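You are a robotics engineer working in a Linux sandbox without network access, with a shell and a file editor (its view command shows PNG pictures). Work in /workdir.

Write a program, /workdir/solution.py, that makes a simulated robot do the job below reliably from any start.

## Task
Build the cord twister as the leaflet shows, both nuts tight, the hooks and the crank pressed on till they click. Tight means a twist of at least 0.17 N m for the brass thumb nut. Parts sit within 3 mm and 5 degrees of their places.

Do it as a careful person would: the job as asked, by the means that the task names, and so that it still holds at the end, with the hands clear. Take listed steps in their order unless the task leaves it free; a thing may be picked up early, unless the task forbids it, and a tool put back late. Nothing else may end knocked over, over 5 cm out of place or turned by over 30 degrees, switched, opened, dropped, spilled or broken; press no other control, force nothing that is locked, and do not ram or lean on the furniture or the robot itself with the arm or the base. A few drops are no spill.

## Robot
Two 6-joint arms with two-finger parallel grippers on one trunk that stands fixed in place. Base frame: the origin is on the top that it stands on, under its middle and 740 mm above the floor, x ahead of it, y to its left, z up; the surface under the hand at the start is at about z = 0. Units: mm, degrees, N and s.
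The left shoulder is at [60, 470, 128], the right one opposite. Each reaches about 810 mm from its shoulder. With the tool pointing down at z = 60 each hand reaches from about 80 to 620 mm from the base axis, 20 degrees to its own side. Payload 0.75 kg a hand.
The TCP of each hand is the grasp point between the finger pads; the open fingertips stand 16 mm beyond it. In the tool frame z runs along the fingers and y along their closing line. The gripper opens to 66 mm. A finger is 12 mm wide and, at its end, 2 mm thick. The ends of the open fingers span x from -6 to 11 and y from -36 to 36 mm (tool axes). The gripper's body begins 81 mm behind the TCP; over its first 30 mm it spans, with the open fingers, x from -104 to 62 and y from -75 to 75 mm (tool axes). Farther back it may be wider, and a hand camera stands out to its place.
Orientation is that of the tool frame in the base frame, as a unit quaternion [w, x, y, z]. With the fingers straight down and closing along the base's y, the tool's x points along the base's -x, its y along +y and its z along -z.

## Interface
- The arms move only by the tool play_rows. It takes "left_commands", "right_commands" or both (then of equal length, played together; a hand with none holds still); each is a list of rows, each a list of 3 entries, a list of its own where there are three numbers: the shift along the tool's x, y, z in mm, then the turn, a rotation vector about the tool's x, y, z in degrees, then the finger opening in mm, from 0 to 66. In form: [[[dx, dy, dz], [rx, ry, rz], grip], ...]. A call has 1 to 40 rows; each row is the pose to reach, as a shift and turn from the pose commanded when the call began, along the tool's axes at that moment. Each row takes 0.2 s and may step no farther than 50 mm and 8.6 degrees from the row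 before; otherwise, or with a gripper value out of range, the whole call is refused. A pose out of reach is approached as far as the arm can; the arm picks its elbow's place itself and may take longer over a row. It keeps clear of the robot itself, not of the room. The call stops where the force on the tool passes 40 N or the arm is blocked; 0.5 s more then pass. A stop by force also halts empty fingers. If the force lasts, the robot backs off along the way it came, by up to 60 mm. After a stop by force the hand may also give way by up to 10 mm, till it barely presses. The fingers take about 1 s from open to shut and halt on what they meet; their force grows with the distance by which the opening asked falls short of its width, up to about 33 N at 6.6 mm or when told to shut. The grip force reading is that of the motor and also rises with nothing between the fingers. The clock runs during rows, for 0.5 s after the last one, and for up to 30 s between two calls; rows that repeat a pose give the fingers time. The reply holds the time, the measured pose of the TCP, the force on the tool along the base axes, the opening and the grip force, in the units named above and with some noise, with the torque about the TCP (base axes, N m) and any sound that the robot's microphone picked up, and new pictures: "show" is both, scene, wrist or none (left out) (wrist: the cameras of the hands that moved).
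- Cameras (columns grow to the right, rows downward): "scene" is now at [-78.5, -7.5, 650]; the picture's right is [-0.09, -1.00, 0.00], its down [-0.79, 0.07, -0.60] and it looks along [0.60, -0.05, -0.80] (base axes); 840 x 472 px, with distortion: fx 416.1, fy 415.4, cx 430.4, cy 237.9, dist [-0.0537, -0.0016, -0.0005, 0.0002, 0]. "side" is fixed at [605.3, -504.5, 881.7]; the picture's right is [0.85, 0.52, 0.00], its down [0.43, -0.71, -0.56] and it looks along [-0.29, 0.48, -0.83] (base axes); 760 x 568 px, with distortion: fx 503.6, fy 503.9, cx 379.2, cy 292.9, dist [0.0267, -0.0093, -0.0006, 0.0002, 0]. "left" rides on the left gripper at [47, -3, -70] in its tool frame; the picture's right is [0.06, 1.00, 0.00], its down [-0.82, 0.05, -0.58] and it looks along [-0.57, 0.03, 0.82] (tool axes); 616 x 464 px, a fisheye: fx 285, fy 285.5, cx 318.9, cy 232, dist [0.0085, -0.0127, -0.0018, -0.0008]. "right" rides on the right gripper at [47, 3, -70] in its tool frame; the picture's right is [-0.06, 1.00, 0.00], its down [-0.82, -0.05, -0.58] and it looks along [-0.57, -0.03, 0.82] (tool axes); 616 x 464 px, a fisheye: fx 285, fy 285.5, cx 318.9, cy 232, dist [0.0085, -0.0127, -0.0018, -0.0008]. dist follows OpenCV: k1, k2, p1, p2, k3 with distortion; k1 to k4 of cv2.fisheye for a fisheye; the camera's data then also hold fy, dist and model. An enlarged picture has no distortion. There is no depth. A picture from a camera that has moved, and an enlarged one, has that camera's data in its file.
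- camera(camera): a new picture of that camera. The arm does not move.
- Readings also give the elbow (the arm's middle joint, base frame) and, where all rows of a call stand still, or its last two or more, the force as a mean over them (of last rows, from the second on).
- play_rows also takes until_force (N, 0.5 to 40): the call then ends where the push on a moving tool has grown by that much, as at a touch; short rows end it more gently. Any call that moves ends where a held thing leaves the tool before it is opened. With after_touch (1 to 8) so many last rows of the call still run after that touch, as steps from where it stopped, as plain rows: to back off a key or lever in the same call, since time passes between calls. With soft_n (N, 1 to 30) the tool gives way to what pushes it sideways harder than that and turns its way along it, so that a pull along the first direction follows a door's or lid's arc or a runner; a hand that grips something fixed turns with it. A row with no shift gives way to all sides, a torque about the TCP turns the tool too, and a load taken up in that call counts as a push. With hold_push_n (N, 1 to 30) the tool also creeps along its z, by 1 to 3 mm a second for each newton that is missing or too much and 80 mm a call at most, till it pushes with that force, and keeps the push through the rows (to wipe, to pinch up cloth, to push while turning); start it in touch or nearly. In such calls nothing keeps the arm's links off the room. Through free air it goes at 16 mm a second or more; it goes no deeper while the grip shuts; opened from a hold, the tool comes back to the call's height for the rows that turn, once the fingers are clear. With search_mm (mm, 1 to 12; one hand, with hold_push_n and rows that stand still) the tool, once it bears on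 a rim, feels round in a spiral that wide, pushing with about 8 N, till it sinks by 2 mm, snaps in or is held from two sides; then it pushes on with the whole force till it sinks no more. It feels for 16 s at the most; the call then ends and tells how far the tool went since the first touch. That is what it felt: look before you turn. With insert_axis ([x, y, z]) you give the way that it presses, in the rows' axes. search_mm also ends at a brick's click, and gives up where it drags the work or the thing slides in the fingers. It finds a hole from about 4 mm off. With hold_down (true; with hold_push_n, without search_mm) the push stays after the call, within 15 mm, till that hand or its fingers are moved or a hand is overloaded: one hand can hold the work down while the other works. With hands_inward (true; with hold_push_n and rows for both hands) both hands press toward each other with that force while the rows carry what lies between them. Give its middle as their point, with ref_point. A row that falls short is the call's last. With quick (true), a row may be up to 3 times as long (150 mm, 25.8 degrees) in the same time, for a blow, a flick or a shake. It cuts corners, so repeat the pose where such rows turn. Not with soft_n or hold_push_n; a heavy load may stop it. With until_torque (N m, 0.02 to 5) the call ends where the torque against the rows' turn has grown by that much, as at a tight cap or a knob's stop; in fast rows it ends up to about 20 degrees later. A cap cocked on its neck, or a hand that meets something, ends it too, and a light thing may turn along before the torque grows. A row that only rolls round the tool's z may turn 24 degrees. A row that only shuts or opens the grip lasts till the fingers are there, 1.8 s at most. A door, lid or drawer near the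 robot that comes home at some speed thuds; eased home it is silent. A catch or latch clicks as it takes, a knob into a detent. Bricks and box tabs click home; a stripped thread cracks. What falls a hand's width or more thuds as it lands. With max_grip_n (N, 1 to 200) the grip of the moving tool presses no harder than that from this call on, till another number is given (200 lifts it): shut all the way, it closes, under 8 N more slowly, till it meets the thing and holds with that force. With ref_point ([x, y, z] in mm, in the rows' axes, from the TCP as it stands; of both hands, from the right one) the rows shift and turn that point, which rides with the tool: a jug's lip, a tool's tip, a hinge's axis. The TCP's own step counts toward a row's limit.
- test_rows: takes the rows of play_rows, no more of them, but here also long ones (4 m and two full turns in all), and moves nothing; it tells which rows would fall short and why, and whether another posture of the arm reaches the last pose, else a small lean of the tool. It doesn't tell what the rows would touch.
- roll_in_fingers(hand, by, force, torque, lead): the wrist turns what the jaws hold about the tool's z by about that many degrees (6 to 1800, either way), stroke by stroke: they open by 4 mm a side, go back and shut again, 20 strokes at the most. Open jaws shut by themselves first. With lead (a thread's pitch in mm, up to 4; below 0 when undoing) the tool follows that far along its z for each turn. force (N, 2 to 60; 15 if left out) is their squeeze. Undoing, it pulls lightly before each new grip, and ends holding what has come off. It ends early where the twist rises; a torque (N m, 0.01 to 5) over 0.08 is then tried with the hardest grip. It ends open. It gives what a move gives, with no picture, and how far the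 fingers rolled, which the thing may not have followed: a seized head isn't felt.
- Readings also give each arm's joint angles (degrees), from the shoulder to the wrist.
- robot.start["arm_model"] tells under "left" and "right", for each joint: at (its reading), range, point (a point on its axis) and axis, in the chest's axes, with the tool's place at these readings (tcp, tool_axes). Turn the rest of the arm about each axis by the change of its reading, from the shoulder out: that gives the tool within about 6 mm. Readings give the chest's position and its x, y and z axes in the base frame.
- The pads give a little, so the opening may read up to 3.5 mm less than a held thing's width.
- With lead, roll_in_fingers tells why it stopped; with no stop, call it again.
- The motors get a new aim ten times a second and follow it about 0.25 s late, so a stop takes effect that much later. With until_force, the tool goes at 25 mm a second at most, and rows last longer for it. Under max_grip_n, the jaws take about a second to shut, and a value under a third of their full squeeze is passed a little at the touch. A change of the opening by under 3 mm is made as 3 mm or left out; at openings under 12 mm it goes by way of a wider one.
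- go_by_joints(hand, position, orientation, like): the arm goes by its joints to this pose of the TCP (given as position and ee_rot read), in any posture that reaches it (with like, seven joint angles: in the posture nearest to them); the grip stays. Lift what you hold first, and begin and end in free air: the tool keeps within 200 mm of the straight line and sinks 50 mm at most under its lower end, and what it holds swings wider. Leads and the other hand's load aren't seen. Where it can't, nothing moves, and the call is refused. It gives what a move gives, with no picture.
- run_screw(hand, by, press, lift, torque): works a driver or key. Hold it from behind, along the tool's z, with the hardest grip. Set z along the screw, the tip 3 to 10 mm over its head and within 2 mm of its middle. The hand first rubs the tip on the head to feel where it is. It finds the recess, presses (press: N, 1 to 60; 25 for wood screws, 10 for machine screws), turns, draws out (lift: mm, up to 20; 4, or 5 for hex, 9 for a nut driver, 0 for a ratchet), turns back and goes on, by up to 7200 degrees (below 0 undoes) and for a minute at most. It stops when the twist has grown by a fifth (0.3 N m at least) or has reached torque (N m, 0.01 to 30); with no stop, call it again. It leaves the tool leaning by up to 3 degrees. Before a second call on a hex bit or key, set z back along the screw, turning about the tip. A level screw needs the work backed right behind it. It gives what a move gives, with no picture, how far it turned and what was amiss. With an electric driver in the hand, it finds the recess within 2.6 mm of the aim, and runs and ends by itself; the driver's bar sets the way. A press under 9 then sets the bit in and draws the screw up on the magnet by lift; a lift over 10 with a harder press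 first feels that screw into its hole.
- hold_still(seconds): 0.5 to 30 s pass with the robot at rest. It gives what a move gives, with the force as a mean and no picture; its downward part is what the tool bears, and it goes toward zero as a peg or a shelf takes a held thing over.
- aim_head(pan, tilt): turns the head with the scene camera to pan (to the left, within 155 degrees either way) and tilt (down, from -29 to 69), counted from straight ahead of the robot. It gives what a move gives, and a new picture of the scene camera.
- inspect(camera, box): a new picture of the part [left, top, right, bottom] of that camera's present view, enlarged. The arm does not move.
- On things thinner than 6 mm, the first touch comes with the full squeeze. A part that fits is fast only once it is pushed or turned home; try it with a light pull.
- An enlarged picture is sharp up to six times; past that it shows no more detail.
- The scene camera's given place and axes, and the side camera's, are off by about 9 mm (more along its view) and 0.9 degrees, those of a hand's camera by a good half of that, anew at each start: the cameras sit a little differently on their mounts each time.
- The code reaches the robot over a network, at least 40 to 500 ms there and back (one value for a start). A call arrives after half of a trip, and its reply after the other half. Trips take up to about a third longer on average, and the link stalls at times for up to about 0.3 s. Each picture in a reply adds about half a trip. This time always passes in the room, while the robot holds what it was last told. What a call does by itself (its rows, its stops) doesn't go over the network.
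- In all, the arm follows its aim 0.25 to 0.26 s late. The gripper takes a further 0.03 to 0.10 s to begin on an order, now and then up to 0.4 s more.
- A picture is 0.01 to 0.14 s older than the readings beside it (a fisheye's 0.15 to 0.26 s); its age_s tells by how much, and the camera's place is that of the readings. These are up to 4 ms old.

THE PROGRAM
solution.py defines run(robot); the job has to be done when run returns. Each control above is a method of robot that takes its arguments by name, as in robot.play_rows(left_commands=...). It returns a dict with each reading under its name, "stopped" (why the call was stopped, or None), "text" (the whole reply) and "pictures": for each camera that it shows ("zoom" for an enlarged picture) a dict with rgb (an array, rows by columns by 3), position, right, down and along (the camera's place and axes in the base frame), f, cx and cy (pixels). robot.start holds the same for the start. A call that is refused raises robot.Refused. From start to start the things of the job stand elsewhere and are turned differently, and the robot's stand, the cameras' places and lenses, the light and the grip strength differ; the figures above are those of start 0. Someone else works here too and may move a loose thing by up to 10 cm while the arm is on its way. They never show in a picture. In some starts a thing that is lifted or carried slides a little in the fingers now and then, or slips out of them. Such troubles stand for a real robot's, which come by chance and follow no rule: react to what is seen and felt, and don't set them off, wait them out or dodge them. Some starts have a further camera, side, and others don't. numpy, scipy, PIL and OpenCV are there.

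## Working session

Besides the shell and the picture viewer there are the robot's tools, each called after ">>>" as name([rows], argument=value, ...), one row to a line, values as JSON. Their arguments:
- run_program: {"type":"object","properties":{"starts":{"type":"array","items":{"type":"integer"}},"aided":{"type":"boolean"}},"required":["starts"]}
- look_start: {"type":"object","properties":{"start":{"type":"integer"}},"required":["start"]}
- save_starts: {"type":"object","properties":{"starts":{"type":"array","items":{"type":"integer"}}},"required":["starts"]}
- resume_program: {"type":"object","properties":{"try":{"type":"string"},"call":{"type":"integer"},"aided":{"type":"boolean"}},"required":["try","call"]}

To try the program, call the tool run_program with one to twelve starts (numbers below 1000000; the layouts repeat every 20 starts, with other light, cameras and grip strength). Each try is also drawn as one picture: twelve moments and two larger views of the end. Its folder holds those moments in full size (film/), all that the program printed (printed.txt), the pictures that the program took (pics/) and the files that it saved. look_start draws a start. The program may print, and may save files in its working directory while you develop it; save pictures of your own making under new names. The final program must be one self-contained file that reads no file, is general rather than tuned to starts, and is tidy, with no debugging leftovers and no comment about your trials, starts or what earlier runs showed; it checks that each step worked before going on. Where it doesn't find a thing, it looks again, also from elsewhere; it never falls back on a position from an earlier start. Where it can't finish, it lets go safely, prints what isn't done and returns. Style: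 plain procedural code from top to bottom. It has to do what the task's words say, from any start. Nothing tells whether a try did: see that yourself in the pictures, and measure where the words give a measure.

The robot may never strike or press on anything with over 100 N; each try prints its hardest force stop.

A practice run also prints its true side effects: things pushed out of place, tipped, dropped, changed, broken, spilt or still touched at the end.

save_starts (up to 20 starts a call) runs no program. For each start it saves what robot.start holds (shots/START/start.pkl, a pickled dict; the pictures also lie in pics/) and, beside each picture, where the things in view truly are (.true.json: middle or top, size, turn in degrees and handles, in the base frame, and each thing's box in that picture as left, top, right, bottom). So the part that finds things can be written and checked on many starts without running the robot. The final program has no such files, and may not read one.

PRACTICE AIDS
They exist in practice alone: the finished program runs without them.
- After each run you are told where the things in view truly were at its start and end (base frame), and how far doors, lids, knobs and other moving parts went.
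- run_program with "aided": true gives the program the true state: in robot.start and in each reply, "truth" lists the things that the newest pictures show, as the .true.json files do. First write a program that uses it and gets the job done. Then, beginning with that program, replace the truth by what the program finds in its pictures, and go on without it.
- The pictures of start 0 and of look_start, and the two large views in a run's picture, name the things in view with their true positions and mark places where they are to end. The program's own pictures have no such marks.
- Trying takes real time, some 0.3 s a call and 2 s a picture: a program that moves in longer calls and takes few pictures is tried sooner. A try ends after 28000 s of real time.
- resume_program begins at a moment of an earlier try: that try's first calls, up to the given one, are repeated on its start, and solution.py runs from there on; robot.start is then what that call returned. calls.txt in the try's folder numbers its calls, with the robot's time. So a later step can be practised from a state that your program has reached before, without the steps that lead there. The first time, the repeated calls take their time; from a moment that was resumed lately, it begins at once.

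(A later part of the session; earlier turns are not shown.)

```bash
cd /workdir; cp final_059.py solution.py; for r in 121 125 128 129 132; do echo == $r; grep -h "#### TRIAL\|FAIL" runs/063_start$r/trace.txt | cut -c1-200 | head -40; done
```

```text
== 121
[135 226]  #### TRIAL 0 err [-0.  0.] tries 1 True ([376.0, 203.0, 50.0], 13.0, 0)
[145 244]  #### TRIAL 1 err [0.9 0.4] tries 1 False ([262.0, 158.0, 50.0], -3.0, 0)
[325 699]  #### TRIAL 2 err [-0.7 -0.7] tries 7 False ([179.0, 21.0, 50.0], -41.0, 0)
[460 968]  #### TRIAL 3 err [ 1.1 -1.1] tries 7 False ([184.0, 18.0, 76.0], -34.0, 1)
[584 1210]  #### TRIAL 4 err [-0. -0.] tries 7 False ([182.0, 19.0, 74.0], -4.0, 1)
[723 1537]  #### TRIAL 5 err [-0. -0.] tries 7 False ([179.0, 21.0, 50.0], -66.0, 0)
[877 1910]  #### TRIAL 6 err [0. 0.] tries 7 False ([179.0, 21.0, 50.0], -64.0, 0)
[1007 2188]  #### TRIAL 7 err [-0. -0.] tries 7 False ([181.0, 19.0, 74.0], 162.0, 1)
[1130 2476]  #### TRIAL 8 err [ 0. -0.] tries 7 False ([180.0, 21.0, 50.0], -67.0, 0)
[1265 2773]  #### TRIAL 9 err [ 0. -0.] tries 7 False ([180.0, 21.0, 50.0], -70.0, 0)
[1292 2814]  #### TRIAL 10 err [-0. -0.] tries 0 False ([320.0, -205.0, 13.0], -146.0, 0)
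[1411 3044]  #### TRIAL 11 err [ 0. -0.] tries 7 False ([180.0, 21.0, 50.0], -63.0, 0)
== 125
[120 191]  #### TRIAL 0 err [ 0. -0.] tries 2 True ([249.0, -102.0, 50.0], 136.0, 0)
[169 282]  #### TRIAL 1 err [-0.6 -0.8] tries 3 True ([250.0, -106.0, 50.0], 133.0, 0)
[220 374]  #### TRIAL 2 err [ 0.1 -1. ] tries 3 True ([251.0, -111.0, 50.0], 134.0, 0)
[306 542]  #### TRIAL 3 err [1.6 0. ] tries 5 False ([245.0, -119.0, 74.0], -132.0, 22)
[376 716]  #### TRIAL 4 err [-0.  0.] tries 1 True ([249.0, -119.0, 50.0], 137.0, 0)
[430 864]  #### TRIAL 0 err [ 0. -0.] tries 1 True ([406.0, 36.0, 50.0], -59.0, 0)
[445 896]  #### TRIAL 1 err [ 0.8 -0.6] tries 1 True ([406.0, 35.0, 50.0], -59.0, 0)
[469 955]  #### TRIAL 2 err [-0.8  0.7] tries 1 True ([406.0, 35.0, 50.0], -104.0, 0)
[490 1002]  #### TRIAL 3 err [-0.5 -1.5] tries 1 True ([407.0, 33.0, 50.0], -104.0, 0)
[509 1060]  #### TRIAL 4 err [-0.  0.] tries 1 True ([407.0, 33.0, 50.0], -60.0, 0)
== 128
[111 199]  #### TRIAL 0 err [ 0. -0.] tries 1 True ([163.0, 19.0, 50.0], -11.0, 0)
[140 257]  #### TRIAL 1 err [ 0.8 -0.5] tries 2 True ([161.0, 16.0, 50.0], 2.0, 0)
[173 327]  #### TRIAL 2 err [0.6 0.8] tries 2 True ([160.0, 10.0, 50.0], 1.0, 0)
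[206 395]  #### TRIAL 3 err [1.2 1.1] tries 2 True ([158.0, 5.0, 50.0], 2.0, 0)
[216 417]  #### TRIAL 4 err [ 0. -0.] tries 1 False ([204.0, -13.0, 50.0], -4.0, 0)
[343 696]  #### TRIAL 5 err [-0. -0.] tries 7 False ([206.0, -15.0, 75.0], 48.0, 2)
[471 985]  #### TRIAL 6 err [0. 0.] tries 7 False ([206.0, -15.0, 81.0], 169.0, 2)
[604 1289]  #### TRIAL 7 err [0. 0.] tries 7 False ([207.0, -14.0, 77.0], 48.0, 2)
[736 1608]  #### TRIAL 8 err [-0.  0.] tries 7 False ([206.0, -13.0, 76.0], 153.0, 0)
[912 2047]  #### TRIAL 9 err [0. 0.] tries 7 False ([206.0, -17.0, 80.0], 109.0, 1)
[1050 2396]  #### TRIAL 10 err [0. 0.] tries 7 False ([207.0, -17.0, 78.0], 154.0, 1)
[1210 2755]  #### TRIAL 11 err [ 0. -0.] tries 7 False ([204.0, -13.0, 50.0], 8.0, 0)
[1339 3008]  #### TRIAL 12 err [-0.  0.] tries 7 False ([206.0, -15.0, 76.0], -72.0, 0)
[1480 3317]  #### TRIAL 13 err [-0.  0.] tries 7 False ([204.0, -13.0, 50.0], -3.0, 0)
[1612 3606]  #### TRIAL 14 err [0. 0.] tries 7 False ([204.0, -13.0, 50.0], -5.0, 0)
[1757 3911]  #### TRIAL 15 err [ 0. -0.] tries 7 False ([204.0, -13.0, 50.0], -10.0, 0)
[1904 4205]  #### TRIAL 16 err [ 0. -0.] tries 7 False ([204.0, -13.0, 50.0], -27.0, 0)
== 129
[105 189]  #### TRIAL 0 err [-0. -0.] tries 1 True ([166.0, -83.0, 50.0], 19.0, 0)
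[119 218]  #### TRIAL 1 err [-1.   0.2] tries 1 True ([167.0, -87.0, 50.0], 20.0, 0)
[134 251]  #### TRIAL 2 err [-0.6  0.8] tries 1 True ([169.0, -92.0, 50.0], 32.0, 0)
[234 463]  #### TRIAL 3 err [ 1.4 -0.7] tries 7 False ([173.0, -95.0, 88.0], 32.0, 18)
[290 582]  #### TRIAL 4 err [0. 0.] tries 1 True ([170.0, -97.0, 50.0], -30.0, 0)
[340 686]  #### TRIAL 0 err [-0. -0.] tries 1 True ([354.0, 25.0, 50.0], 45.0, 0)
[355 721]  #### TRIAL 1 err [-0.7 -0.7] tries 1 True ([356.0, 21.0, 50.0], 44.0, 0)
[372 756]  #### TRIAL 2 err [-0.9 -0.4] tries 1 True ([357.0, 16.0, 50.0], 46.0, 0)
[406 838]  #### TRIAL 3 err [1.5 0.6] tries 2 True ([359.0, 11.0, 50.0], 45.0, 0)
[422 867]  #### TRIAL 4 err [ 0. -0.] tries 1 True ([360.0, 8.0, 50.0], 44.0, 0)
== 132
[123 195]  #### TRIAL 0 err [-0. -0.] tries 2 True ([261.0, 36.0, 50.0], -94.0, 0)
[140 230]  #### TRIAL 1 err [-0.6  0.8] tries 1 True ([262.0, 34.0, 50.0], -93.0, 0)
[235 417]  #### TRIAL 2 err [ 0.7 -0.7] tries 6 True ([263.0, 30.0, 50.0], -97.0, 0)
[358 655]  #### TRIAL 3 err [ 1.5 -0.5] tries 7 False ([268.0, 26.0, 69.0], -95.0, 2)
[396 727]  #### TRIAL 4 err [-0. -0.] tries 1 True ([264.0, 26.0, 50.0], -153.0, 0)
[480 878]  #### TRIAL 0 err [0. 0.] tries 1 True ([464.0, 117.0, 54.0], -110.0, 0)
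[525 967]  #### TRIAL 1 err [-0.8 -0.6] tries 3 True ([463.0, 118.0, 50.0], -110.0, 0)
[558 1040]  #### TRIAL 2 err [0. 1.] tries 2 True ([463.0, 117.0, 50.0], -110.0, 0)
[578 1083]  #### TRIAL 3 err [-1.6 -0.2] tries 1 True ([463.0, 119.0, 50.0], -110.0, 0)
[631 1186]  #### TRIAL 4 err [-0.  0.] tries 3 True ([464.0, 118.0, 50.0], -110.0, 0)
```

```bash
cd /workdir && cat tr.sh ev.sh; cat dev/trace.py | head -90; cat src/25_moves.py
```

```text
#!/bin/bash
awk -v a=$2 -v b=$3 '{n=substr($1,2)+0} n>=a && n<=b' /workdir/runs/$1/trace.txt | cut -c1-${4:-200}
#!/bin/bash
for f in runs/$1_*/trace.txt; do echo == $f; grep -E "MOVED (parts|leaf)|pick False|put_on False|held thing left|passed its limit|==== False|cut short|seek_bed|find .* None|wrench False|thud|crack|search" $f | cut -c1-170; done

# ---- tracing
import time as _time
_R=[None]; _depth=[0]
def say(*a):
    with open("trace.txt","a") as f: print("[%d %.0f]"%(_R[0].n,_time.time()-_T0)+" "*_depth[0],*a,file=f)
_T0=_time.time()
def fmt(T): return "None" if T is None else "%s t%.0f h%.0f"%(T[:3,3],angle_between(T[:3,2],EZ),heading(T[:,0]) if T[2,2]>.7 else heading(T[:,2]))
C0={"white gear":((0,0,6),"white"),"orange gear":((0,0,17),"orange"),"black gear":((0,0,17),"black gear"),"thumb nut":((0,0,7),"nut"),"hook":((0,0,19.3),"red hook"),"crank":((14,0,20),"crank"),"cover plate":((4,0,3),"plate")}
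def terr(kind,T):
    r=_R[0]
    if T is None or not r.truth: return ""
    c=apply(T,C0[kind.name][0]); ts=[t for t in r.truth if C0[kind.name][1] in t["name"]]
    if not ts: return "true: unseen"
    t=min(ts,key=lambda t:norm(np.array(t["centre"])-c))
    return "| err %s true t%s y%s"%(c-np.array(t["centre"]),t["tilt"],t["yaw"])
def traced(name,show):
    f=globals()[name]
    def g(*a,**k):
        _depth[0]+=1
        try: r=f(*a,**k)
        finally: _depth[0]-=1
        s=show(r,*a,**k)
        if s is not None: say(name,s)
        return r
    globals()[name]=g
_last={}; _seen={}
_bf=best_fit
def best_fit(*a,**k):
    _last["fit"]=_bf(*a,**k); _last.setdefault("fits",[]).append(_last["fit"]); return _last["fit"]
_tk=track
def track(*a,**k):
    _last["track"]=_tk(*a,**k); return _last["track"]
def sc(f): return "s%.2f n%d"%(f.support,f.count)
_fp=fit_part
def fit_part(job,v,kind,*g):
    _last["fits"]=[]; r=_fp(job,v,kind,*g); f=max(_last["fits"],key=lambda f:f.score)
    say("fit_part %s %s %s %s"%(kind.name,sc(f),fmt(f.pose),terr(kind,f.pose))); return r
traced("find",lambda r,job,kind,*a:"%s %s"%(kind.name,fmt(r)))
def pl(r): return "none" if r is None or not np.isfinite(r.cost) else "%s%.1f %s yaw%.0f pitch%.0f q%s"%("HOLD%g "%r.kind.width if r.kind.grip!=KINDS[r.kind.name].grip else "",r.cost,r.arm.side,heading(r.grasp[:,1])+90,-np.degrees(np.arcsin(r.grasp[2,0])),joints_for(r.arm,r.grasp).round())
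traced("plan_way",lambda r,job,kind,T,targets,tried:pl(r)+(" RELAY to "+fmt(r.targets[0]) if r.targets is not targets else ""))
traced("free_spots",lambda r,*a:[s[:2].tolist() for s in r])
traced("reach_round",lambda r,job,arm,kind,T,G,o:"%s moved %s grip-in-hand %s F%s"%(sc(_last["track"]),None if r is None else apply(r,kind.grip)-apply(T,kind.grip),None if r is None else apply(inv(hand_pose(arm))@r,kind.grip),np.array(arm.reply[arm.side+"_ft_force"])))
traced("pick",lambda r,job,arm,*a:"%s w%.1f"%(r,arm.width))
_sl=sight_load
def sight_load(arm,view):
    b=arm.load.held; _sl(arm,view); k=arm.load.kind
    say("load",sc(_last["fit"]),apply(arm.load.held,k.grip),"turn",rotvec(arm.load.held[:3,:3]@b[:3,:3].T),fmt(carried(arm)),terr(k,carried(arm)))
_fb=follow_bed
def follow_bed(job,view,blockers=()):
    b=job.bed; r=_fb(job,view,blockers); f=_last["track"]
    d=untwist(inv(b)@f.pose)
    if f.support<.85 or f.count<100 or norm(d[:2])>1.2: say("bed",sc(f),d)
    return r
traced("press",lambda r,arm,force,*a,**k:"%s %s F%s %s"%(force,fmt(carried(arm)) if arm.load else hand_pose(arm)[:3,3],np.array(arm.reply[arm.side+"_ft_force"]),txt(arm)))
traced("lower",lambda r,arm,h,*a:"%s off %.1f"%(r<2.5,r) if arm.load or r>2.5 else None)
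_pl=play
def play(arm,aims,**o):
    r=_pl(arm,aims,**o)
    if len(aims) and not o and np.abs(arm.aim-aims[-1]).max()>.01: say("   >> cut short",arm.side,arm.q.round(),(arm.q-aims[-1]).round(1))
    return r
_lk=look
def look(arm):
    v=_lk(arm)
    if np.abs(arm.q-arm.aim).max()>1.8: say("   >> lag",arm.side,arm.q.round(),(arm.q-arm.aim).round(1))
    return v
def tnut(p):
    ts=[t for t in _R[0].truth or [] if "nut" in t["name"]]
    return ts and (lambda t:(t["centre"],t["yaw"],t["tilt"]))(min(ts,key=lambda t:norm(np.array(t["centre"][:2])-p[:2])))
traced("roll",lambda r,arm,a,step,**o:"%s q6 %.0f z%.1f w%.1f tq %s ax %.3f"%(r,arm.q[5],hand_pose(arm)[2,3],arm.width,arm.reply[arm.side+"_ft_torque"][2],-forward(arm,arm.q)[:3,2]@arm.reply[arm.side+"_ft_torque"]) if o else None)
traced("tighten",lambda r,job,T,post:"==== %s %s"%(r,tnut(T[:3,3])))
traced("press_home",lambda r,job,kind,*a:"==== %s"%r)
traced("from_the_top",lambda r,*a:r[0] and "%s lean %.0f %s"%(r[0].side,angle_between(r[1][:3,2],-EZ),joints_for(*r).round()))
traced("centre_on",lambda r,arm,p:"%s %s nut z%.1f in-hand %s z%.1f"%(r,sc(_last["fit"]),p[2]-9,apply(inv(hand_pose(arm)),p)-ON_AXIS,hand_pose(arm)[2,3]))
_rs=rest
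def rest(arm):
    _rs(arm); _last.setdefault("tq",[]).append(round(float(-forward(arm,arm.q)[:3,2]@arm.reply[arm.side+"_ft_torque"]),2))
_wr=wrench
def wrench(arm):
    _last["tq"]=[]; r=_wr(arm); say("wrench",r,_last["tq"],"w",arm.width,tnut(hand_pose(arm)[:3,3])); return r
_lf=lift
def lift(arm,by):
    z=hand_pose(arm)[2,3]; r=_lf(arm,by)
    if by>5: say("lift",r,"%.1f"%(hand_pose(arm)[2,3]-z),arm.side,"load" if arm.load else "empty","lag",(arm.q-arm.aim).round(1))
    return r
traced("stroke_span",lambda r,*a:r)
traced("put_on",lambda r,*a:r)
traced("seek_bed",lambda r,*a:r)
traced("bring",lambda r,job,kind,pin,hint:"==== %s %s"%(kind.name,None if r is None else fmt(inv(job.bed)@r)))
class Logger(Logger):


# ---------------------------------------------------------------- moves

def rest(arm):
    take_reading(arm, arm.robot.hold_still(seconds=0.5))


def set_opening(arm, opening, rows=3, **options):
    arm.opening = min(opening, 66.0)
    play(arm, [arm.aim] * rows, **options)


def close_fingers(arm, force=200):
    set_opening(arm, 0.0, 2, max_grip_n=force)


def holding(arm):
    return arm.load is not None and abs(arm.width - arm.load.kind.width) < 3


def lift(arm, by):
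    """False if the hand is held down."""
    height = hand_pose(arm)[2, 3] + by
    play(arm, line(arm, arm.aim, raised(arm, arm.aim, height), 12))
    return hand_pose(arm)[2, 3] > height - 0.8 * by


def roll(arm, angle, step, **options):
    """Turn the last joint alone. False if that was stopped."""
    steps = np.linspace(0, angle * ROLL, min(40, int(abs(angle) / step) + 1) + 1)[1:]
    return send(arm, steps, arm.aim + steps[-1], **options)


def wobble(arm, centre, size, rows):
    """Friction leaves each joint somewhere near its aim; a dying wobble shakes it loose."""
    swings = [centre + size * (1 - i / rows) * (-1) ** i for i in range(rows)]
    return play(arm, line(arm, arm.aim, centre, 12) + swings + [centre])


def misses(arm, q, H, points):
    """How far lowering the shoulder alone would leave the hand from H: its points sideways, then its turn."""
    landing = hand_pose(arm, at_height(arm, q, H[2, 3]))
    sideways = (apply(landing, points) - apply(H, points))[:, :2]
    return np.r_[sideways.ravel(), 0.4 * rotvec(landing[:3, :3] @ H[:3, :3].T)]


def lined_up(arm, H, points, tolerance):
    miss = misses(arm, arm.q, H, points)
    return norm(miss[:-3].reshape(-1, 2), axis=1).max() < tolerance and norm(miss[-3:]) < 1.2 * tolerance


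def line_up(arm, H, gap, tolerance, points=((0, 0, 0),)):
    """Hover a gap above H, so that lowering the shoulder alone brings the hand's points onto it."""
    hover, trim = at_height(arm, joints_for(arm, H), H[2, 3] + gap), None
    for _ in range(14):
        if trim is None:
            if not wobble(arm, hover, DITHER, 20):
                return False
            arm.aim = arm.aim + 0.7 * (arm.q - arm.aim)
        elif not wobble(arm, arm.aim + np.r_[0, 0, 0, 0.75 * trim], WRIST_DITHER, 8):
            return False
        if lined_up(arm, H, points, tolerance):
            break
        miss = misses(arm, arm.q, H, points)
        slopes = np.array([misses(arm, arm.q + step, H, points) - miss for step in np.eye(6)[3:]]).T
        trim = np.linalg.lstsq(slopes, -miss, rcond=None)[0]
        if norm(miss + slopes @ trim) > 0.5 or norm(trim) > 3 or hand_pose(arm)[2, 3] < H[2, 3] + gap - 6:
            trim = None
    return True


def lower(arm, height, slack=2.0):
    """Lower the hand to a height by the shoulder alone, then stop pushing. Gives by how much it stays above."""
    stuck = 0.5
    for _ in range(3):
        before = hand_pose(arm)[2, 3]
        if before < height + slack:
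            break
        goal = arm.aim + at_height(arm, arm.q, height) - arm.q + stuck * SHOULDER
        if not play(arm, list(np.linspace(arm.aim, goal, int((before - height) / 3) + 2)[1:])):
            break
        stuck = 0.0
        if arm.aim[1] - arm.q[1] > (1.5 if hand_pose(arm)[2, 3] > before - 0.5 else 2.4):
            break
    play(arm, [arm.aim + SHOULDER * (arm.q - arm.aim - 0.2)])
    return hand_pose(arm)[2, 3] - height


def press(arm, force, rows=10, **options):
    """Creep straight down till the hand pushes with a force."""
    axis = -forward(arm, arm.q + arm.offsets)[2, :3]
    return play(arm, [arm.aim] * rows, hold_push_n=force, insert_axis=axis.tolist(), **options)
```

```bash
cd /workdir && ./tr.sh 063_start121 128 175 170 | grep -v "free_spots" | head -50; echo; ./tr.sh 063_start132 140 358 170 | grep -E "press|lift|TRIAL|lower"
```

```text
[130 218]   load s0.89 n177 [-0.1  0.4 -7.9] turn [-0.1 -0.  -0.2] [378.4 198.3  63.6] t2 h59 | err [ 1.3 -2.6  0.6] true t2 y15.0
[133 222]   lower True off -1.8
[134 225]   press 5 [377.3 199.8  43.9] t1 h59 F[-3.4  2.7  8.4] 
[134 225]  put_on True
[135 226]  #### TRIAL 0 err [-0.  0.] tries 1 True ([376.0, 203.0, 50.0], 13.0, 0)
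[136 227]  !! MOVED cord twister bed [-4.  0.  4.]
[136 227]  lift True 7.6 left load lag [ 0.7  2.3  1.2  0.1 -1.1 -0.2]
[137 230]   !! MOVED cord twister bed [ 2.  2. -2.]
[140 234]   load s0.91 n182 [ 0.2  0.4 -6.6] turn [-5.   4.   5.3] [374.5 199.6  72.8] t7 h53 | err [ 1.5 -3.3  0.7] true t7 y9.0
[140 234]   bed s0.43 n87 [-0.6 -4.9  0.2 -0.   0.   2.1]
[141 240]    !! MOVED cord twister bed [-57. -32.  60.]
[141 240]       >> play_rows heard: thud / stopped in row 18 (left hand): the held thing left the tool; the commanded pose is now the measured one
[141 240]       >> cut short left [58. 18. 58.  1. 94. -0.] [-0.1 -1.7  0.9 -0.4 -0.4 -0.1]
[144 243]   seek_bed True
[144 243]  put_on False
[145 244]  #### TRIAL 1 err [0.9 0.4] tries 1 False ([262.0, 158.0, 50.0], -3.0, 0)
[147 246]  lift True 26.4 left empty lag [-0.2 -0.5  1.3 -0.2 -0.7 -0.1]
[154 286]   fit_part thumb nut s0.76 n384 [262.5 155.9  61.3] t180 h-34 | err [ 0.6 -2.1  4.3] true t0 y-3.0
[158 308]   fit_part thumb nut s0.63 n212 [262.4 156.2  58.8] t170 h-49 | err [ 1.2 -2.7  1.9] true t0 y-3.0
[158 308]  find thumb nut [262.4 156.2  58.8] t170 h-49
[165 356]  plan_way 31.6 left yaw131 pitch-0 q[ 56.  12. 109.   1.  61.  -9.] RELAY to [187.   -0.8  18.9] t170 h-49

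[140 230]  #### TRIAL 1 err [-0.6  0.8] tries 1 True ([262.0, 34.0, 50.0], -93.0, 0)
[141 232]  lift True 14.3 right load lag [-0.   1.   1.1  0.  -1.2  0.1]
[153 254]   lower False off 4.3
[154 257]   press 5 [261.5  30.2  52.2] t1 h-21 F[3.4 8.5 8. ] 
[155 258]   lift True 13.1 right load lag [ 0.   1.   1.5 -0.1 -1.4  0.2]
[167 279]   lower False off 4.2
[168 282]   press 5 [264.4  31.9  52.9] t2 h-21 F[2.3 8.8 7.8] 
[169 284]   lift True 11.4 right load lag [-0.1  1.1  1.5 -0.  -0.9  0.1]
[187 320]   lower False off 4.2
[188 323]   press 5 [263.3  30.5  52.9] t2 h-67 F[2.7 7.7 8. ] 
[189 325]   lift True 15.3 right load lag [ 0.   1.2  0.6  0.  -0.1 -0. ]
[204 358]   lower False off 3.9
[205 361]   press 5 [264.8  31.4  53. ] t1 h-127 F[3.6 9.5 8.3] 
[206 362]   lift True 13.4 right load lag [ 0.   1.2  1.  -0.  -0.6  0. ]
[219 390]   lower False off 4.0
[220 393]   press 5 [263.   30.   52.7] t1 h-142 F[4.  9.5 7.3] 
[221 394]   lift True 12.0 right load lag [ 0.   1.3  1.1 -0.  -0.6  0. ]
[233 414]   lower True off -4.8
[234 417]   press 5 [260.8  27.7  43.7] t0 h-142 F[1.4 2.8 9.3] 
[235 417]  #### TRIAL 2 err [ 0.7 -0.7] tries 6 True ([263.0, 30.0, 50.0], -97.0, 0)
[236 420]  lift True 13.9 right load lag [ 0.   1.1  1.1 -0.  -1.3  0. ]
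[251 448]   lower False off 4.0
[252 451]   press 5 [265.6  27.7  52.9] t1 h-141 F[3.5 9.9 8.9] 
[253 453]   lift True 10.4 right load lag [ 0.   1.3  1.5 -0.  -0.9  0.1]
[268 480]   lower False off 4.3
[269 483]   press 5 [265.4  27.3  52.8] t2 h-141 F[3.3 8.  8.5] 
[270 484]   lift True 11.5 right load lag [ 0.   1.3  1.1  0.  -0.7  0.1]
[285 512]   lower False off 4.7
[286 515]   press 5 [264.2  28.1  52.4] t2 h-141 F[2.9 7.1 7.1] 
[287 516]   lift True 11.5 right load lag [ 0.   1.4  1.  -0.  -0.4  0. ]
[300 541]   lower False off 4.2
[301 544]   press 5 [267.3  27.6  52.9] t2 h-141 F[3.  5.6 8.1] 
[302 545]   lift True 9.4 right load lag [ 0.   1.2  1.7 -0.  -0.9 -0. ]
[322 585]   lower False off 4.4
[323 588]   press 5 [265.4  26.   52.9] t1 h-141 F[2.6 4.8 6.9] 
[324 589]   lift True 11.8 right load lag [ 0.   1.5  0.8 -0.  -0.3  0. ]
[340 620]   lower False off 4.1
[341 624]   press 5 [264.4  28.3  52.8] t2 h-141 F[1.6 5.  6. ] 
[342 625]   lift True 9.7 right load lag [ 0.   1.5  1.2 -0.  -0.5 -0. ]
[355 650]   lower False off 4.5
[356 653]   press 5 [268.4  28.   52.7] t2 h-141 F[3.8 6.7 9.8] 
[357 655]   lift True 8.6 right load lag [ 0.1  1.6  1.2 -0.  -0.6 -0.1]
[358 655]  #### TRIAL 3 err [ 1.5 -0.5] tries 7 False ([268.0, 26.0, 69.0], -95.0, 2)
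```

```bash
cd /workdir && ./tr.sh 063_start129 134 234 170 | head -70; cat tmp/st2.py
```

```text
[134 251]  #### TRIAL 2 err [-0.6  0.8] tries 1 True ([169.0, -92.0, 50.0], 32.0, 0)
[135 254]  !! MOVED cord twister bed [ 1. -3.  2.]
[135 254]  lift True 18.5 right load lag [-0.2  1.3  0.6 -0.  -0.4  0.2]
[139 260]   load s0.88 n179 [ 0.   0.1 -5.5] turn [-0.3  0.  -0.5] [168.2 -94.3  81.2] t1 h18 | err [ 0.2 -1.3  1.2] true t1 y33.0
[139 260]   bed s0.97 n216 [-1.3 -2.5  0.5 -0.1 -0.1  1.2]
[143 272]   load s0.92 n186 [ 0.1  0.1 -5.6] turn [-0.2 -0.1 -0.2] [172.3 -95.5  61.9] t1 h18 | err [ 0.3 -1.6  0.9] true t1 y33.0
[147 279]   lower True off 2.3
[148 282]   press 5 [172.  -94.5  51.6] t0 h18 F[0.4 3.  8.3] 
[149 283]   lift True 18.8 right load lag [ 0.   1.   0.9 -0.1 -0.4 -0. ]
[153 289]   load s0.91 n172 [ 0.1  0.1 -6.8] turn [ 0.7  8.2 -0.8] [171.6 -98.3  79.1] t9 h19 | err [ 0.7 -2.2  1. ] true t8 y34.0
[159 306]   load s0.94 n176 [ 0.1  0.1 -6.7] turn [ 1.6  0.2 14.7] [172.4 -96.1  60.8] t2 h5 | err [ 0.3 -2.3  0.8] true t2 y34.0
[162 311]   lower False off 4.2
[163 314]   press 5 [172.6 -94.9  53. ] t2 h5 F[1.7 3.5 6.9] 
[164 316]   lift True 17.4 right load lag [-0.   1.1  1.1 -0.1 -0.3  0.2]
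[168 321]   load s0.96 n176 [ 0.1  0.1 -6.9] turn [0.1 1.7 0.1] [172.6 -99.7  79.8] t2 h4 | err [ 0.6 -2.4  0.7] true t2 y33.0
[175 337]   load s0.96 n177 [ 0.1  0.1 -6.9] turn [ 0.  -0.  -0.2] [171.8 -96.3  60.7] t2 h4 | err [ 0.7 -1.5  0.7] true t2 y33.0
[178 343]   lower False off 4.0
[179 345]   press 5 [173.3 -92.6  52.7] t2 h4 F[ 0.1  1.  10.5] 
[180 347]   lift True 14.9 right load lag [-0.   1.3  1.2 -0.  -0.6  0.1]
[184 353]   load s0.99 n179 [ 0.1  0.1 -7.3] turn [ 2.5  3.7 14.4] [169.5 -98.7  81. ] t4 h-11 | err [ 0.6 -2.3  1. ] true t4 y34.0
[189 368]   load s0.96 n175 [ 0.1  0.1 -7.3] turn [0.1 0.  0.1] [174.  -96.8  60.7] t1 h-11 | err [-0.1 -1.9  0.7] true t2 y34.0
[193 376]   lower False off 2.6
[194 379]   press 5 [174.8 -93.2  51. ] t1 h-11 F[0.5 3.6 5.9] 
[195 381]   lift True 15.8 right load lag [ 0.   1.1  1.3 -0.  -0.3 -0.3]
[199 386]   load s0.97 n177 [-0.4  0.1 -8.3] turn [-0.9  9.6  0.1] [172.8 -99.8  80.6] t10 h-11 | err [ 1.1 -1.6  0.4] true t10 y34.0
[204 399]   load s0.94 n172 [-0.4  0.1 -8.2] turn [-0.1 -0.1 -0.3] [172.9 -97.6  60.6] t2 h-11 | err [ 0.9 -1.8  0.6] true t1 y34.0
[204 399]   bed s0.80 n228 [ 0.9 -0.2 -0.7  0.2  0.2 -0.1]
[209 411]   load s0.94 n170 [-0.4  0.1 -8.3] turn [0.1 0.1 0.1] [174.1 -96.1  64. ] t2 h-11 | err [ 0.1 -2.3  1. ] true t2 y34.0
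[209 411]   bed s0.80 n232 [-0.2 -0.  -0.7  0.2  0.2 -0. ]
[212 417]   lower False off 4.0
[213 420]   press 5 [174.  -94.6  52.7] t1 h-11 F[ 1.4  1.  10.6] 
[214 422]   lift True 14.5 right load lag [-0.   1.4  1.1  0.4 -0.1 -0.8]
[218 427]   load s0.92 n164 [-0.4  0.1 -8.4] turn [0.1 1.1 0.1] [172.7 -99.2  79.1] t1 h-12 | err [ 0.7 -2.   1.1] true t2 y33.0
[218 427]   bed s0.84 n250 [-0.2  0.3 -0.7  0.2  0.3  0. ]
[223 441]   load s0.93 n166 [-0.4  0.1 -8.4] turn [-0.   0.  -0.3] [171.8 -95.5  60.8] t1 h-11 | err [ 0.8 -2.6  0.8] true t1 y33.0
[223 441]   bed s0.79 n229 [ 0.3 -0.4 -0.9  0.2  0.3 -0. ]
[227 448]   lower True off 2.2
[228 451]   press 5 [171.5 -95.4  49.4] t1 h-12 F[ 0.2 -0.4  8.7] 
[229 453]   lift True 16.6 right load lag [ 0.   1.1  1.2  0.1 -0.8 -0.3]
[233 460]   load s0.90 n150 [ -0.5   0.1 -10.5] turn [15.9 17.8 24.1] [ 173.2 -100.3   83.2] t18 h-39 | err [ 0.5 -3.1  1.8] true t18 y32.0
[233 460]   bed s0.85 n275 [-1.5 -0.2 -0.1  0.1  0.1  0.2]
[233 460]  put_on False
[234 463]  #### TRIAL 3 err [ 1.4 -0.7] tries 7 False ([173.0, -95.0, 88.0], 32.0, 18)
import glob,re,collections,numpy as np
np.set_printoptions(precision=1,suppress=True)
def vec(s): return np.array([float(x) for x in s.split()])
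rows=[]
for f in sorted(glob.glob('runs/0[3-5]*/trace.txt')):
    if int(f[5:8])<33: continue
    L=open(f).read().split('\n'); kind=None; side=None; hov=None; cur=None
    for i,l in enumerate(L):
        m=re.search(r' find (.*?) (\[|None)',l) or re.search(r'fit_part (.*?) s\d',l)
        if m: kind=m.group(1)
        m=re.search(r'plan_way .*(left|right)',l)
        if m: side=m.group(1)
        m=re.search(r'load s.* turn \[.*?\] \[(.*?)\]',l)
        if m: last=vec(m.group(1))
        m=re.search(r'lower (\w+) off (\S+)',l)
        if m and 'last' in dir(): cur=dict(f=f[5:-10],kind=kind,hov=last,off=float(m.group(2)),P=[],side=side,i=l.split(']')[0],txt='',end='?')
        if 'first touch' in l and cur: cur['txt']=l.split('hand):')[-1][:30]
        m=re.search(r'press 5 \[(.*?)\]',l)
        if m and cur is not None:
            if not cur['P']: rows.append(cur)
            cur['P'].append(vec(m.group(1)))
            nxt=[s for s in L[i+1:i+14] if re.search('put_on|====|lower|find|plan_way',s)]
            cur['end']='ok' if len(nxt)>1 and 'put_on True' in nxt[0] and '====' in nxt[1] and 'None' not in nxt[1] else 'again' if nxt and 'lower' in nxt[0] else 'LOST' if nxt and 'put_on True' in nxt[0] else 'false'
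E={'white gear':29,'orange gear':29,'black gear':29}
for r in rows:
    sh=np.array([60,470 if r['side']=='left' else -470]); d=r['hov'][:2]-sh; R=np.linalg.norm(d); u=d/R; t=np.array([-u[1],u[0]])
    e=E.get(r['kind'],52); land=r['hov'][:2]-u*(128-(r['hov'][2]+e)/2)/R*(r['hov'][2]-e)
    r['D']=[np.array([(p[:2]-land)@u,(p[:2]-land)@t,p[2]]) for p in r['P']]; r['R']=R
for kind in ('thumb nut','hook','crank','orange gear','black gear','white gear','cover plate'):
    rs=[r for r in rows if r['kind']==kind]; e=E.get(kind,52)
    print('##',kind,len(rs),collections.Counter((len(r['P']),r['end']) for r in rs))
    one=np.array([r['D'][0] for r in rs if len(r['P'])==1]); print('  direct: mean',one.mean(0),'sd',one.std(0),'max',np.abs(one).max(0))
    rim=[r for r in rs if len(r['P'])==2 and r['P'][0][2]>e-2]
    if rim:
        A=np.array([r['D'][0] for r in rim]); B=np.array([r['D'][1] for r in rim if r['end']=='ok'])
        print('  on rim',len(rim),'slide',A.mean(0),A.std(0),'found at',B.mean(0),B.std(0),'slides',np.sort(np.linalg.norm(A[:,:2],axis=1)))
    for r in rs:
        if r['end']!='ok' or np.linalg.norm(r['D'][-1][:2])>4.5: print('   ',r['f'],r['i'],'R%.0f'%r['R'],'off',r['off'],*r['D'],r['end'],r['txt'])
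```

```bash
cd /workdir && python3 tmp/st2.py | sed -n 1,22p | cut -c1-420; ./tr.sh 063_start132 470 481 170; ./tr.sh 063_start128 206 222 170 | head -20;  ./tr.sh 063_start125 280 310 170 | head -20
```

```text
## thumb nut 190 Counter({(1, 'ok'): 142, (2, 'ok'): 36, (2, 'again'): 8, (2, 'LOST'): 2, (1, 'LOST'): 1, (2, 'false'): 1})
  direct: mean [ 0.4  0.3 44.3] sd [0.7 0.5 1. ] max [ 4.1  2.1 48.4]
  on rim 42 slide [ 3.3 -0.1 52.7] [1.3 0.5 0.9] found at [ 0.1  0.2 44.1] [1.1 0.7 1. ] slides [0.8 0.8 1.5 1.5 1.9 2.1 2.2 2.3 2.4 2.5 2.5 2.6 2.6 2.6 2.7 2.8 2.9 3.
 3.  3.1 3.1 3.1 3.2 3.3 3.5 3.5 3.7 3.9 3.9 4.  4.1 4.4 4.5 4.6 4.6 4.6
 4.8 5.1 5.3 5.4 5.5 6.3]
    033_start32 [562 2328 R714 off 7.0 [ 0.8  0.1 53. ] [ 6.  -0.8 47. ] again  it sank and bears again, or i
    033_start32 [585 2474 R715 off 3.7 [ 5.  -0.4 46.8] [ 9.4 -1.2 42.9] again  it sank and bears again, or i
    033_start32 [616 2709 R715 off 1.0 [ 4.1 -1.5 45.2] LOST 
    034_start41 [719 3776 R551 off 4.1 [ 4.1 -0.4 52.7] [ 9.9 -1.3 44.3] false  it sank and bears again, or i
    044_start85 [440 686 R415 off 4.6 [ 4.3 -0.6 53.3] [ 0.5 -8.9 53.2] again [442 719]       >> play_rows t
    044_start85 [458 757 R416 off 4.4 [ 3.9 -0.7 53. ] [ 11.7 -10.8  38. ] again  it sank and bears again, or i
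    045_start88 [434 868 R499 off 3.5 [ 3.9 -0.4 52.6] [-0.5 -2.7 52.5] again [436 926]       >> play_rows t
    052_start101 [569 1026 R551 off 3.7 [ 2.4  0.2 52.4] [ 6.3  1.  42.6] LOST  it sank and bears again, or i
    052_start49 [449 683 R403 off 4.1 [ 2.9  0.2 53.3] [ 6.6 -9.7 49.8] again [451 722]       >> play_rows t
    052_start49 [469 759 R402 off 3.0 [ 3.1 -0.1 52.8] [ 9.4  8.1 47.6] again  it sank and bears again, or i
    052_start49 [490 818 R403 off 2.8 [ 6.2 -1.  52. ] [12.6  4.6 45.8] again  it sank and bears again, or i
    058_start202 [589 1076 R421 off 3.0 [ 3.  -0.8 50.9] [ 1.6 -0.5 44. ] LOST  it sank and bears again, or i
## hook 271 Counter({(1, 'ok'): 200, (2, 'ok'): 65, (2, 'again'): 3, (2, 'LOST'): 2, (2, 'false'): 1})
  direct: mean [ 1.4  0.3 42.7] sd [0.6 0.4 0.9] max [ 4.6  1.3 47.5]
  on rim 67 slide [ 2.2 -0.1 52.3] [1.2 0.7 1.9] found at [ 0.6  0.  42.2] [0.8 0.6 0.7] slides [0.4 0.5 0.7 0.8 0.9 1.  1.  1.  1.1 1.1 1.1 1.2 1.3 1.4 1.4 1.4 1.5 1.5
 1.5 1.6 1.7 1.7 1.7 1.7 1.8 1.8 1.8 1.8 1.9 1.9 1.9 2.  2.  2.  2.1 2.2
 2.2 2.3 2.4 2.4 2.5 2.5 2.5 2.6 2.7 2.7 2.8 2.9 2.9 3.  3.  3.  3.  3.2
[474 867]   load s0.92 n179 [ 0.   0.3 -4.5] turn [ 0.  -0.1 -0.1] [463.  115.2  64.7] t2 h24 | err [-1.1 -0.7  0.7] true t1 y-111.0
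[478 874]   lower True off -0.5
[479 878]   press 5 [462.6 115.9  48.2] t1 h24 F[-1.4  1.5  6.3] 
[479 878]  put_on True
[480 878]  #### TRIAL 0 err [0. 0.] tries 1 True ([464.0, 117.0, 54.0], -110.0, 0)
[481 881]  lift True 12.4 left load lag [-0.   1.4  0.9  0.  -1.  -0.1]
[206 395]  #### TRIAL 3 err [1.2 1.1] tries 2 True ([158.0, 5.0, 50.0], 2.0, 0)
[207 398]  !! MOVED cord twister bed [ 0. -3.  2.]
[207 398]  lift True 6.4 right load lag [-0.1  1.8  1.6  0.1 -1.3 -0.4]
[210 403]      >> lag right [78. 28. 78. -0. 72. -5.] [-0.5  2.   0.1  0.2  0.4 -0.4]
[211 406]   load s0.93 n190 [ 1.   0.2 -3.2] turn [-3.2 -1.9 29.5] [164.   -3.1  63.6] t5 h2 | err [ 2.6 -3.2  1.6] true t5 y2.0
[211 406]   bed s0.45 n195 [-3.7 -2.5  2.3  0.1 -0.1  1.3]
[212 412]    !! MOVED cord twister bed [ 46. -13.   0.]
[212 412]       >> play_rows stopped in row 10 (right hand): the force on the tool passed its limit at 40 N (the readings are from after the stop); the commanded pose is 
[212 412]       >> cut short right [72. 28. 70.  0. 81. -5.] [ 10.5   5.3  17.4   1.6 -12.   -0.3]
[215 416]   seek_bed True
[215 416]  put_on False
[216 417]  #### TRIAL 4 err [ 0. -0.] tries 1 False ([204.0, -13.0, 50.0], -4.0, 0)
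[218 419]  lift True 31.7 right empty lag [-0.3 -1.1  1.2 -0.4 -0.8 -0. ]
[282 495]   load s0.85 n57 [  1.    0.1 -11.6] turn [ 0.2 -0.1  0.4] [ 248.2 -115.5   64.4] t2 h-96 | err [-1.8  1.2  0.4] true t3 y44.0
[286 501]   lower False off 3.3
[287 504]   press 5 [ 249.3 -116.7   51.9] t0 h-96 F[-1.5  1.5  9.4] 
[288 506]   lift True 16.1 right load lag [-0.   1.3  0.9  0.4 -1.   0.7]
[294 521]   load s0.89 n48 [  0.    0.2 -11.4] turn [-1.1  5.1 -1. ] [ 247.8 -118.2   85.4] t5 h91 | err [ 2.2 -1.   1.3] true t3 y-131.0
[299 532]   load s0.83 n48 [  0.2   0.2 -11.7] turn [ 1.2 -0.1  0.8] [ 251.4 -117.9   59.7] t2 h89 | err [ 2.2 -1.1  0.7] true t2 y-131.0
[303 537]   lower True off 1.0
[304 540]   press 5 [ 248.4 -117.5   48.8] t1 h89 F[ 2.4 -0.1  8.2] 
[305 542]   lift True 16.0 right load lag [-0.1  1.4  0.8 -0.3 -0.9 -1. ]
[305 542]  put_on False
[306 542]  #### TRIAL 3 err [1.6 0. ] tries 5 False ([245.0, -119.0, 74.0], -132.0, 22)
[310 551]  free_spots [[186, 10], [324, -308]]
```

```bash
cd /workdir && cat src/45_find.py; sed -n 1,60p src/40_calib.py | grep -n "def " ; grep -n "def follow_bed" -A32 src/*.py | cut -d- -f3- | head -60
```

```text
# ---------------------------------------------------------------- finding parts

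SURVEY = [(330, 300), (140, 150), (430, 400), (330, 30), (470, 170), (250, 430)]
STANDS = [(18, 0, 110), (60, 470, 125), (60, -470, 125)]
LOOSE_SPREAD = (3, 3, 3, 12, 12, 12)
PLATE_SPREAD = (4, 4, 4, 3, 3, 3)


def best_fit(view, kind, guesses, pivot, spread, blockers=()):
    """The best fit of a part from several guesses and from nudges of the best; spread is about a frame on the part."""
    def fit(T, reaches):
        return track(view, kind.shape, T, spread_about(T, T @ pivot, spread), reaches, blockers)

    nudges = [pivot @ twist(way * step) @ inv(pivot)
              for step in np.diag(spread) if step.max() > 2 for way in (1.2, -1.2)]
    best = max((fit(T, (7, 5, 3, 2, 1.5, 1)) for T in guesses), key=lambda f: f.score)
    for _ in range(3):
        rival = max((fit(best.pose @ nudge, (4, 3, 2, 1.5, 1, 1)) for nudge in nudges), key=lambda f: f.score)
        if rival.score < best.score + 1:
            break
        best = rival
    return best


def closer(view, kind, point):
    return view if kind is PLATE else zoom(view, point, kind.size)


def litter(view, kind, T):
    """Points round a part at which the view shows other things: pegs, rims and its neighbours."""
    middle = apply(T, kind.middle)
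    grid = level_grid(middle - 45, middle + 45, middle[2] - 2, 0.5)
    colours, sharpness = from_above(view, "any", grid)
    own = covered(view, [apply(T, piece) for piece in hull(kind)], grid) | (sharpness == 0)
    free = (cv2.dilate(own, np.ones((7, 7))) == 0)[..., None] * np.ones(3)
    fine, coarse = (cv2.GaussianBlur(np.log(colours + 0.2) * free, (0, 0), blur)
                    / (cv2.GaussianBlur(free, (0, 0), blur) + 1e-6) for blur in (1, 2.5))
    return grid[norm((fine - coarse) * free, axis=2) > 0.07]


def laid_level(view, kind, fit):
    """One view hardly tells the slope of a part on its side; it lies level unless that fits much worse."""
    frame = pose(apply(fit.pose, kind.middle), rot(EZ * heading(fit.pose[:, 2])))
    if angle_between(fit.pose[:3, 2], frame[:3, 0]) > 15:
        return fit.pose
    T = anchored(kind.middle, frame[:3, 3], turn_onto(fit.pose[:3, 2], frame[:3, 0]) @ fit.pose[:3, :3])
    rival = track(view, kind.shape, T, spread_about(T, frame, (3, 3, 3, 6, 0.2, 6)), (7, 5, 3, 2, 1.5, 1))
    return rival.pose if rival.score > 0.72 * fit.score else fit.pose


def fit_part(job, view, kind, *groups):
    """The pose of a part that lies free, from groups of guesses along one line of sight; None if it isn't there.
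    Where it may lie in any way, the best fit is also tried end for end."""
    view, fits = closer(view, kind, apply(groups[0][0], kind.middle)), []
    pivot, spread = pose(kind.middle), PLATE_SPREAD if kind is PLATE else LOOSE_SPREAD
    pieces = [apply(job.bed @ T, piece) for other, T in job.built for piece in hull(other)]
    for guesses in groups:
        blockers = [piece for piece in pieces if piece[:, 2].max() > apply(guesses[0], kind.middle)[2] + 3]
        fits.append(best_fit(view, kind, guesses, pivot, spread, blockers))
        if (kind is NUT or kind is HOOK) and len(guesses) == len(kind.rests):
            flipped = [fits[-1].pose @ pivot @ pose(R=rot(180 * axis)) @ inv(pivot) for axis in (EX, EY)]
            fits.append(best_fit(view, kind, flipped, pivot, spread, blockers))
    fit = max(fits, key=lambda f: f.score)
    if fit.support < 0.55 or fit.score < 32:
        return None
    job.depth = max(job.depth, apply(fit.pose, kind.middle)[0] + 15)
    job.litter = litter(view, kind, fit.pose)
    return laid_level(view, kind, fit)


def off_table(grid):
    stands = [norm(grid[..., :2] - [x, y], axis=2) < radius for x, y, radius in STANDS]
    return np.any(stands, 0) | (np.abs(grid[..., 1]) > 560)


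def suspects(job, view, kind, centre, reach, least):
    """Guesses at the loose parts of a kind that a view shows round a centre, the likeliest first."""
    low, high = np.array(centre[:2]) - reach, np.array(centre[:2]) + reach
    if kind is PLATE:
        T, score = match_flat(view, kind.shape, level_grid(low - 100, high + 100, 20, 3))
        return [shifted(T, 14 * EZ)] if score > least + 0.1 else []
    grid = level_grid(low, high, 13, 1.25)
    built = [apply(job.bed @ T, piece) for other, T in job.built if other.paint == kind.paint for piece in hull(other)]
    score = likeness(view, kind, grid) * (from_above(view, kind.paint, grid)[1] > 0.35)
    score[off_table(grid) | (covered(view, built, grid) > 0)] = 0
    guesses = []
    while score.max() > least and len(guesses) < 4:
        point = grid[np.unravel_index(score.argmax(), score.shape)]
        guesses.append(pose(point - kind.middle))
        score[norm(grid - point, axis=2) < kind.spot + 12] = 0
    return guesses


def on_bed(job, point):
    return np.all(np.abs(apply(inv(job.bed), point)[:2]) < SLAB.max(0)[:2] + 8)


def close_view(job, arm, kind, point, turn=0):
    return look_at(job, arm, point, 260 if kind is PLATE else 150, heading(arm.points[1] - point) + turn, 5)


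def examine(job, arm, kind, guess, turn):
    """Look closely at a suspect and try every way in which the part may lie there."""
    point = apply(guess, kind.middle)
    view = close_view(job, arm, kind, point, turn)
    guesses = view and suspects(job, view, kind, point, 65, 0.2)
    if not guesses:
        return None
    guess = min(guesses[:2], key=lambda T: norm(apply(T, kind.middle) - point))
    eye, point = camera_pose(view)[:3, 3], apply(guess, kind.middle)
    heights = [point[2], 28, 40, 52] if on_bed(job, point) else [point[2]]
    places = [eye + (point - eye) * (eye[2] - z) / (eye[2] - point[2]) for z in heights]
    T = fit_part(job, view, kind, *([anchored(kind.middle, p, guess[:3, :3] @ R) for R in kind.rests] for p in places))
    return recheck(job, arm, kind, T) if T is not None and on_bed(job, T[:3, 3]) else T


def recheck(job, arm, kind, T):
    """The pose of a part that should be near T, or None. On the bed, it has gone along wherever that has."""
    local, riding = inv(job.bed) @ T, on_bed(job, T[:3, 3])
    for turn in (0, 60, -60):
        view = close_view(job, arm, kind, apply(T, kind.middle), turn)
        if view and riding:
            if follow_bed(job, view, [apply(T, piece) for piece in hull(kind)]) is None:
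                view = seek_bed(job, arm) and close_view(job, arm, kind, apply(job.bed @ local, kind.middle), turn)
        found = fit_part(job, view, kind, [job.bed @ local, T] if riding else [T]) if view else None
        if found is not None:
            return found


def find(job, kind, first_arm, hint=None):
    """The pose of a loose part: round the hint if there is one, then all over the table, ever less choosily."""
    arms = sorted(job.arms, key=lambda arm: arm is not first_arm)
    places = [(arm, (x, y * arm.sign, 12)) for arm in arms for x, y in SURVEY]
    if hint is not None:
        places.insert(0, (job.arms[int(hint[1] < 0)], (*hint[:2], 12)))
    for least, turn in ((0.4, 0), (0.2, 60), (0.2, -60)):
        tried = []
        for arm, target in places:
            view = look_at(job, arm, target, 330, 180 + turn / 2)
            guesses = suspects(job, view, kind, target, 260, least) if view else []
            for guess in sorted(guesses, key=lambda T: hint is not None and norm(T[:2, 3] - hint[:2])):
                if all(norm(guess[:2, 3] - point) > 15 for point in tried):
                    tried.append(guess[:2, 3])
                    T = examine(job, arm, kind, guess, turn)
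                    if T is not None:
                        return T
10:def measure_white(arm, view):
17:def sight_fingers(arm, views):
35:def whitener(information, noise):
40:def level(T):
44:def solve_calibration(job):
51:    def errors(x):
src/40_calib.py:131:def follow_bed(job, view, blockers=()):
    """The bed's pose as this view shows it, which also cancels the camera's own error; None if it has moved away."""
    fit = track(view, bed_shape(job), job.bed, (2, 2, 1, 0.3, 0.3, 1), (6, 4, 3, 2), blockers)
    if fit.support < 0.5:
        return None
    job.bed = level(fit.pose)
    return fit.pose
```

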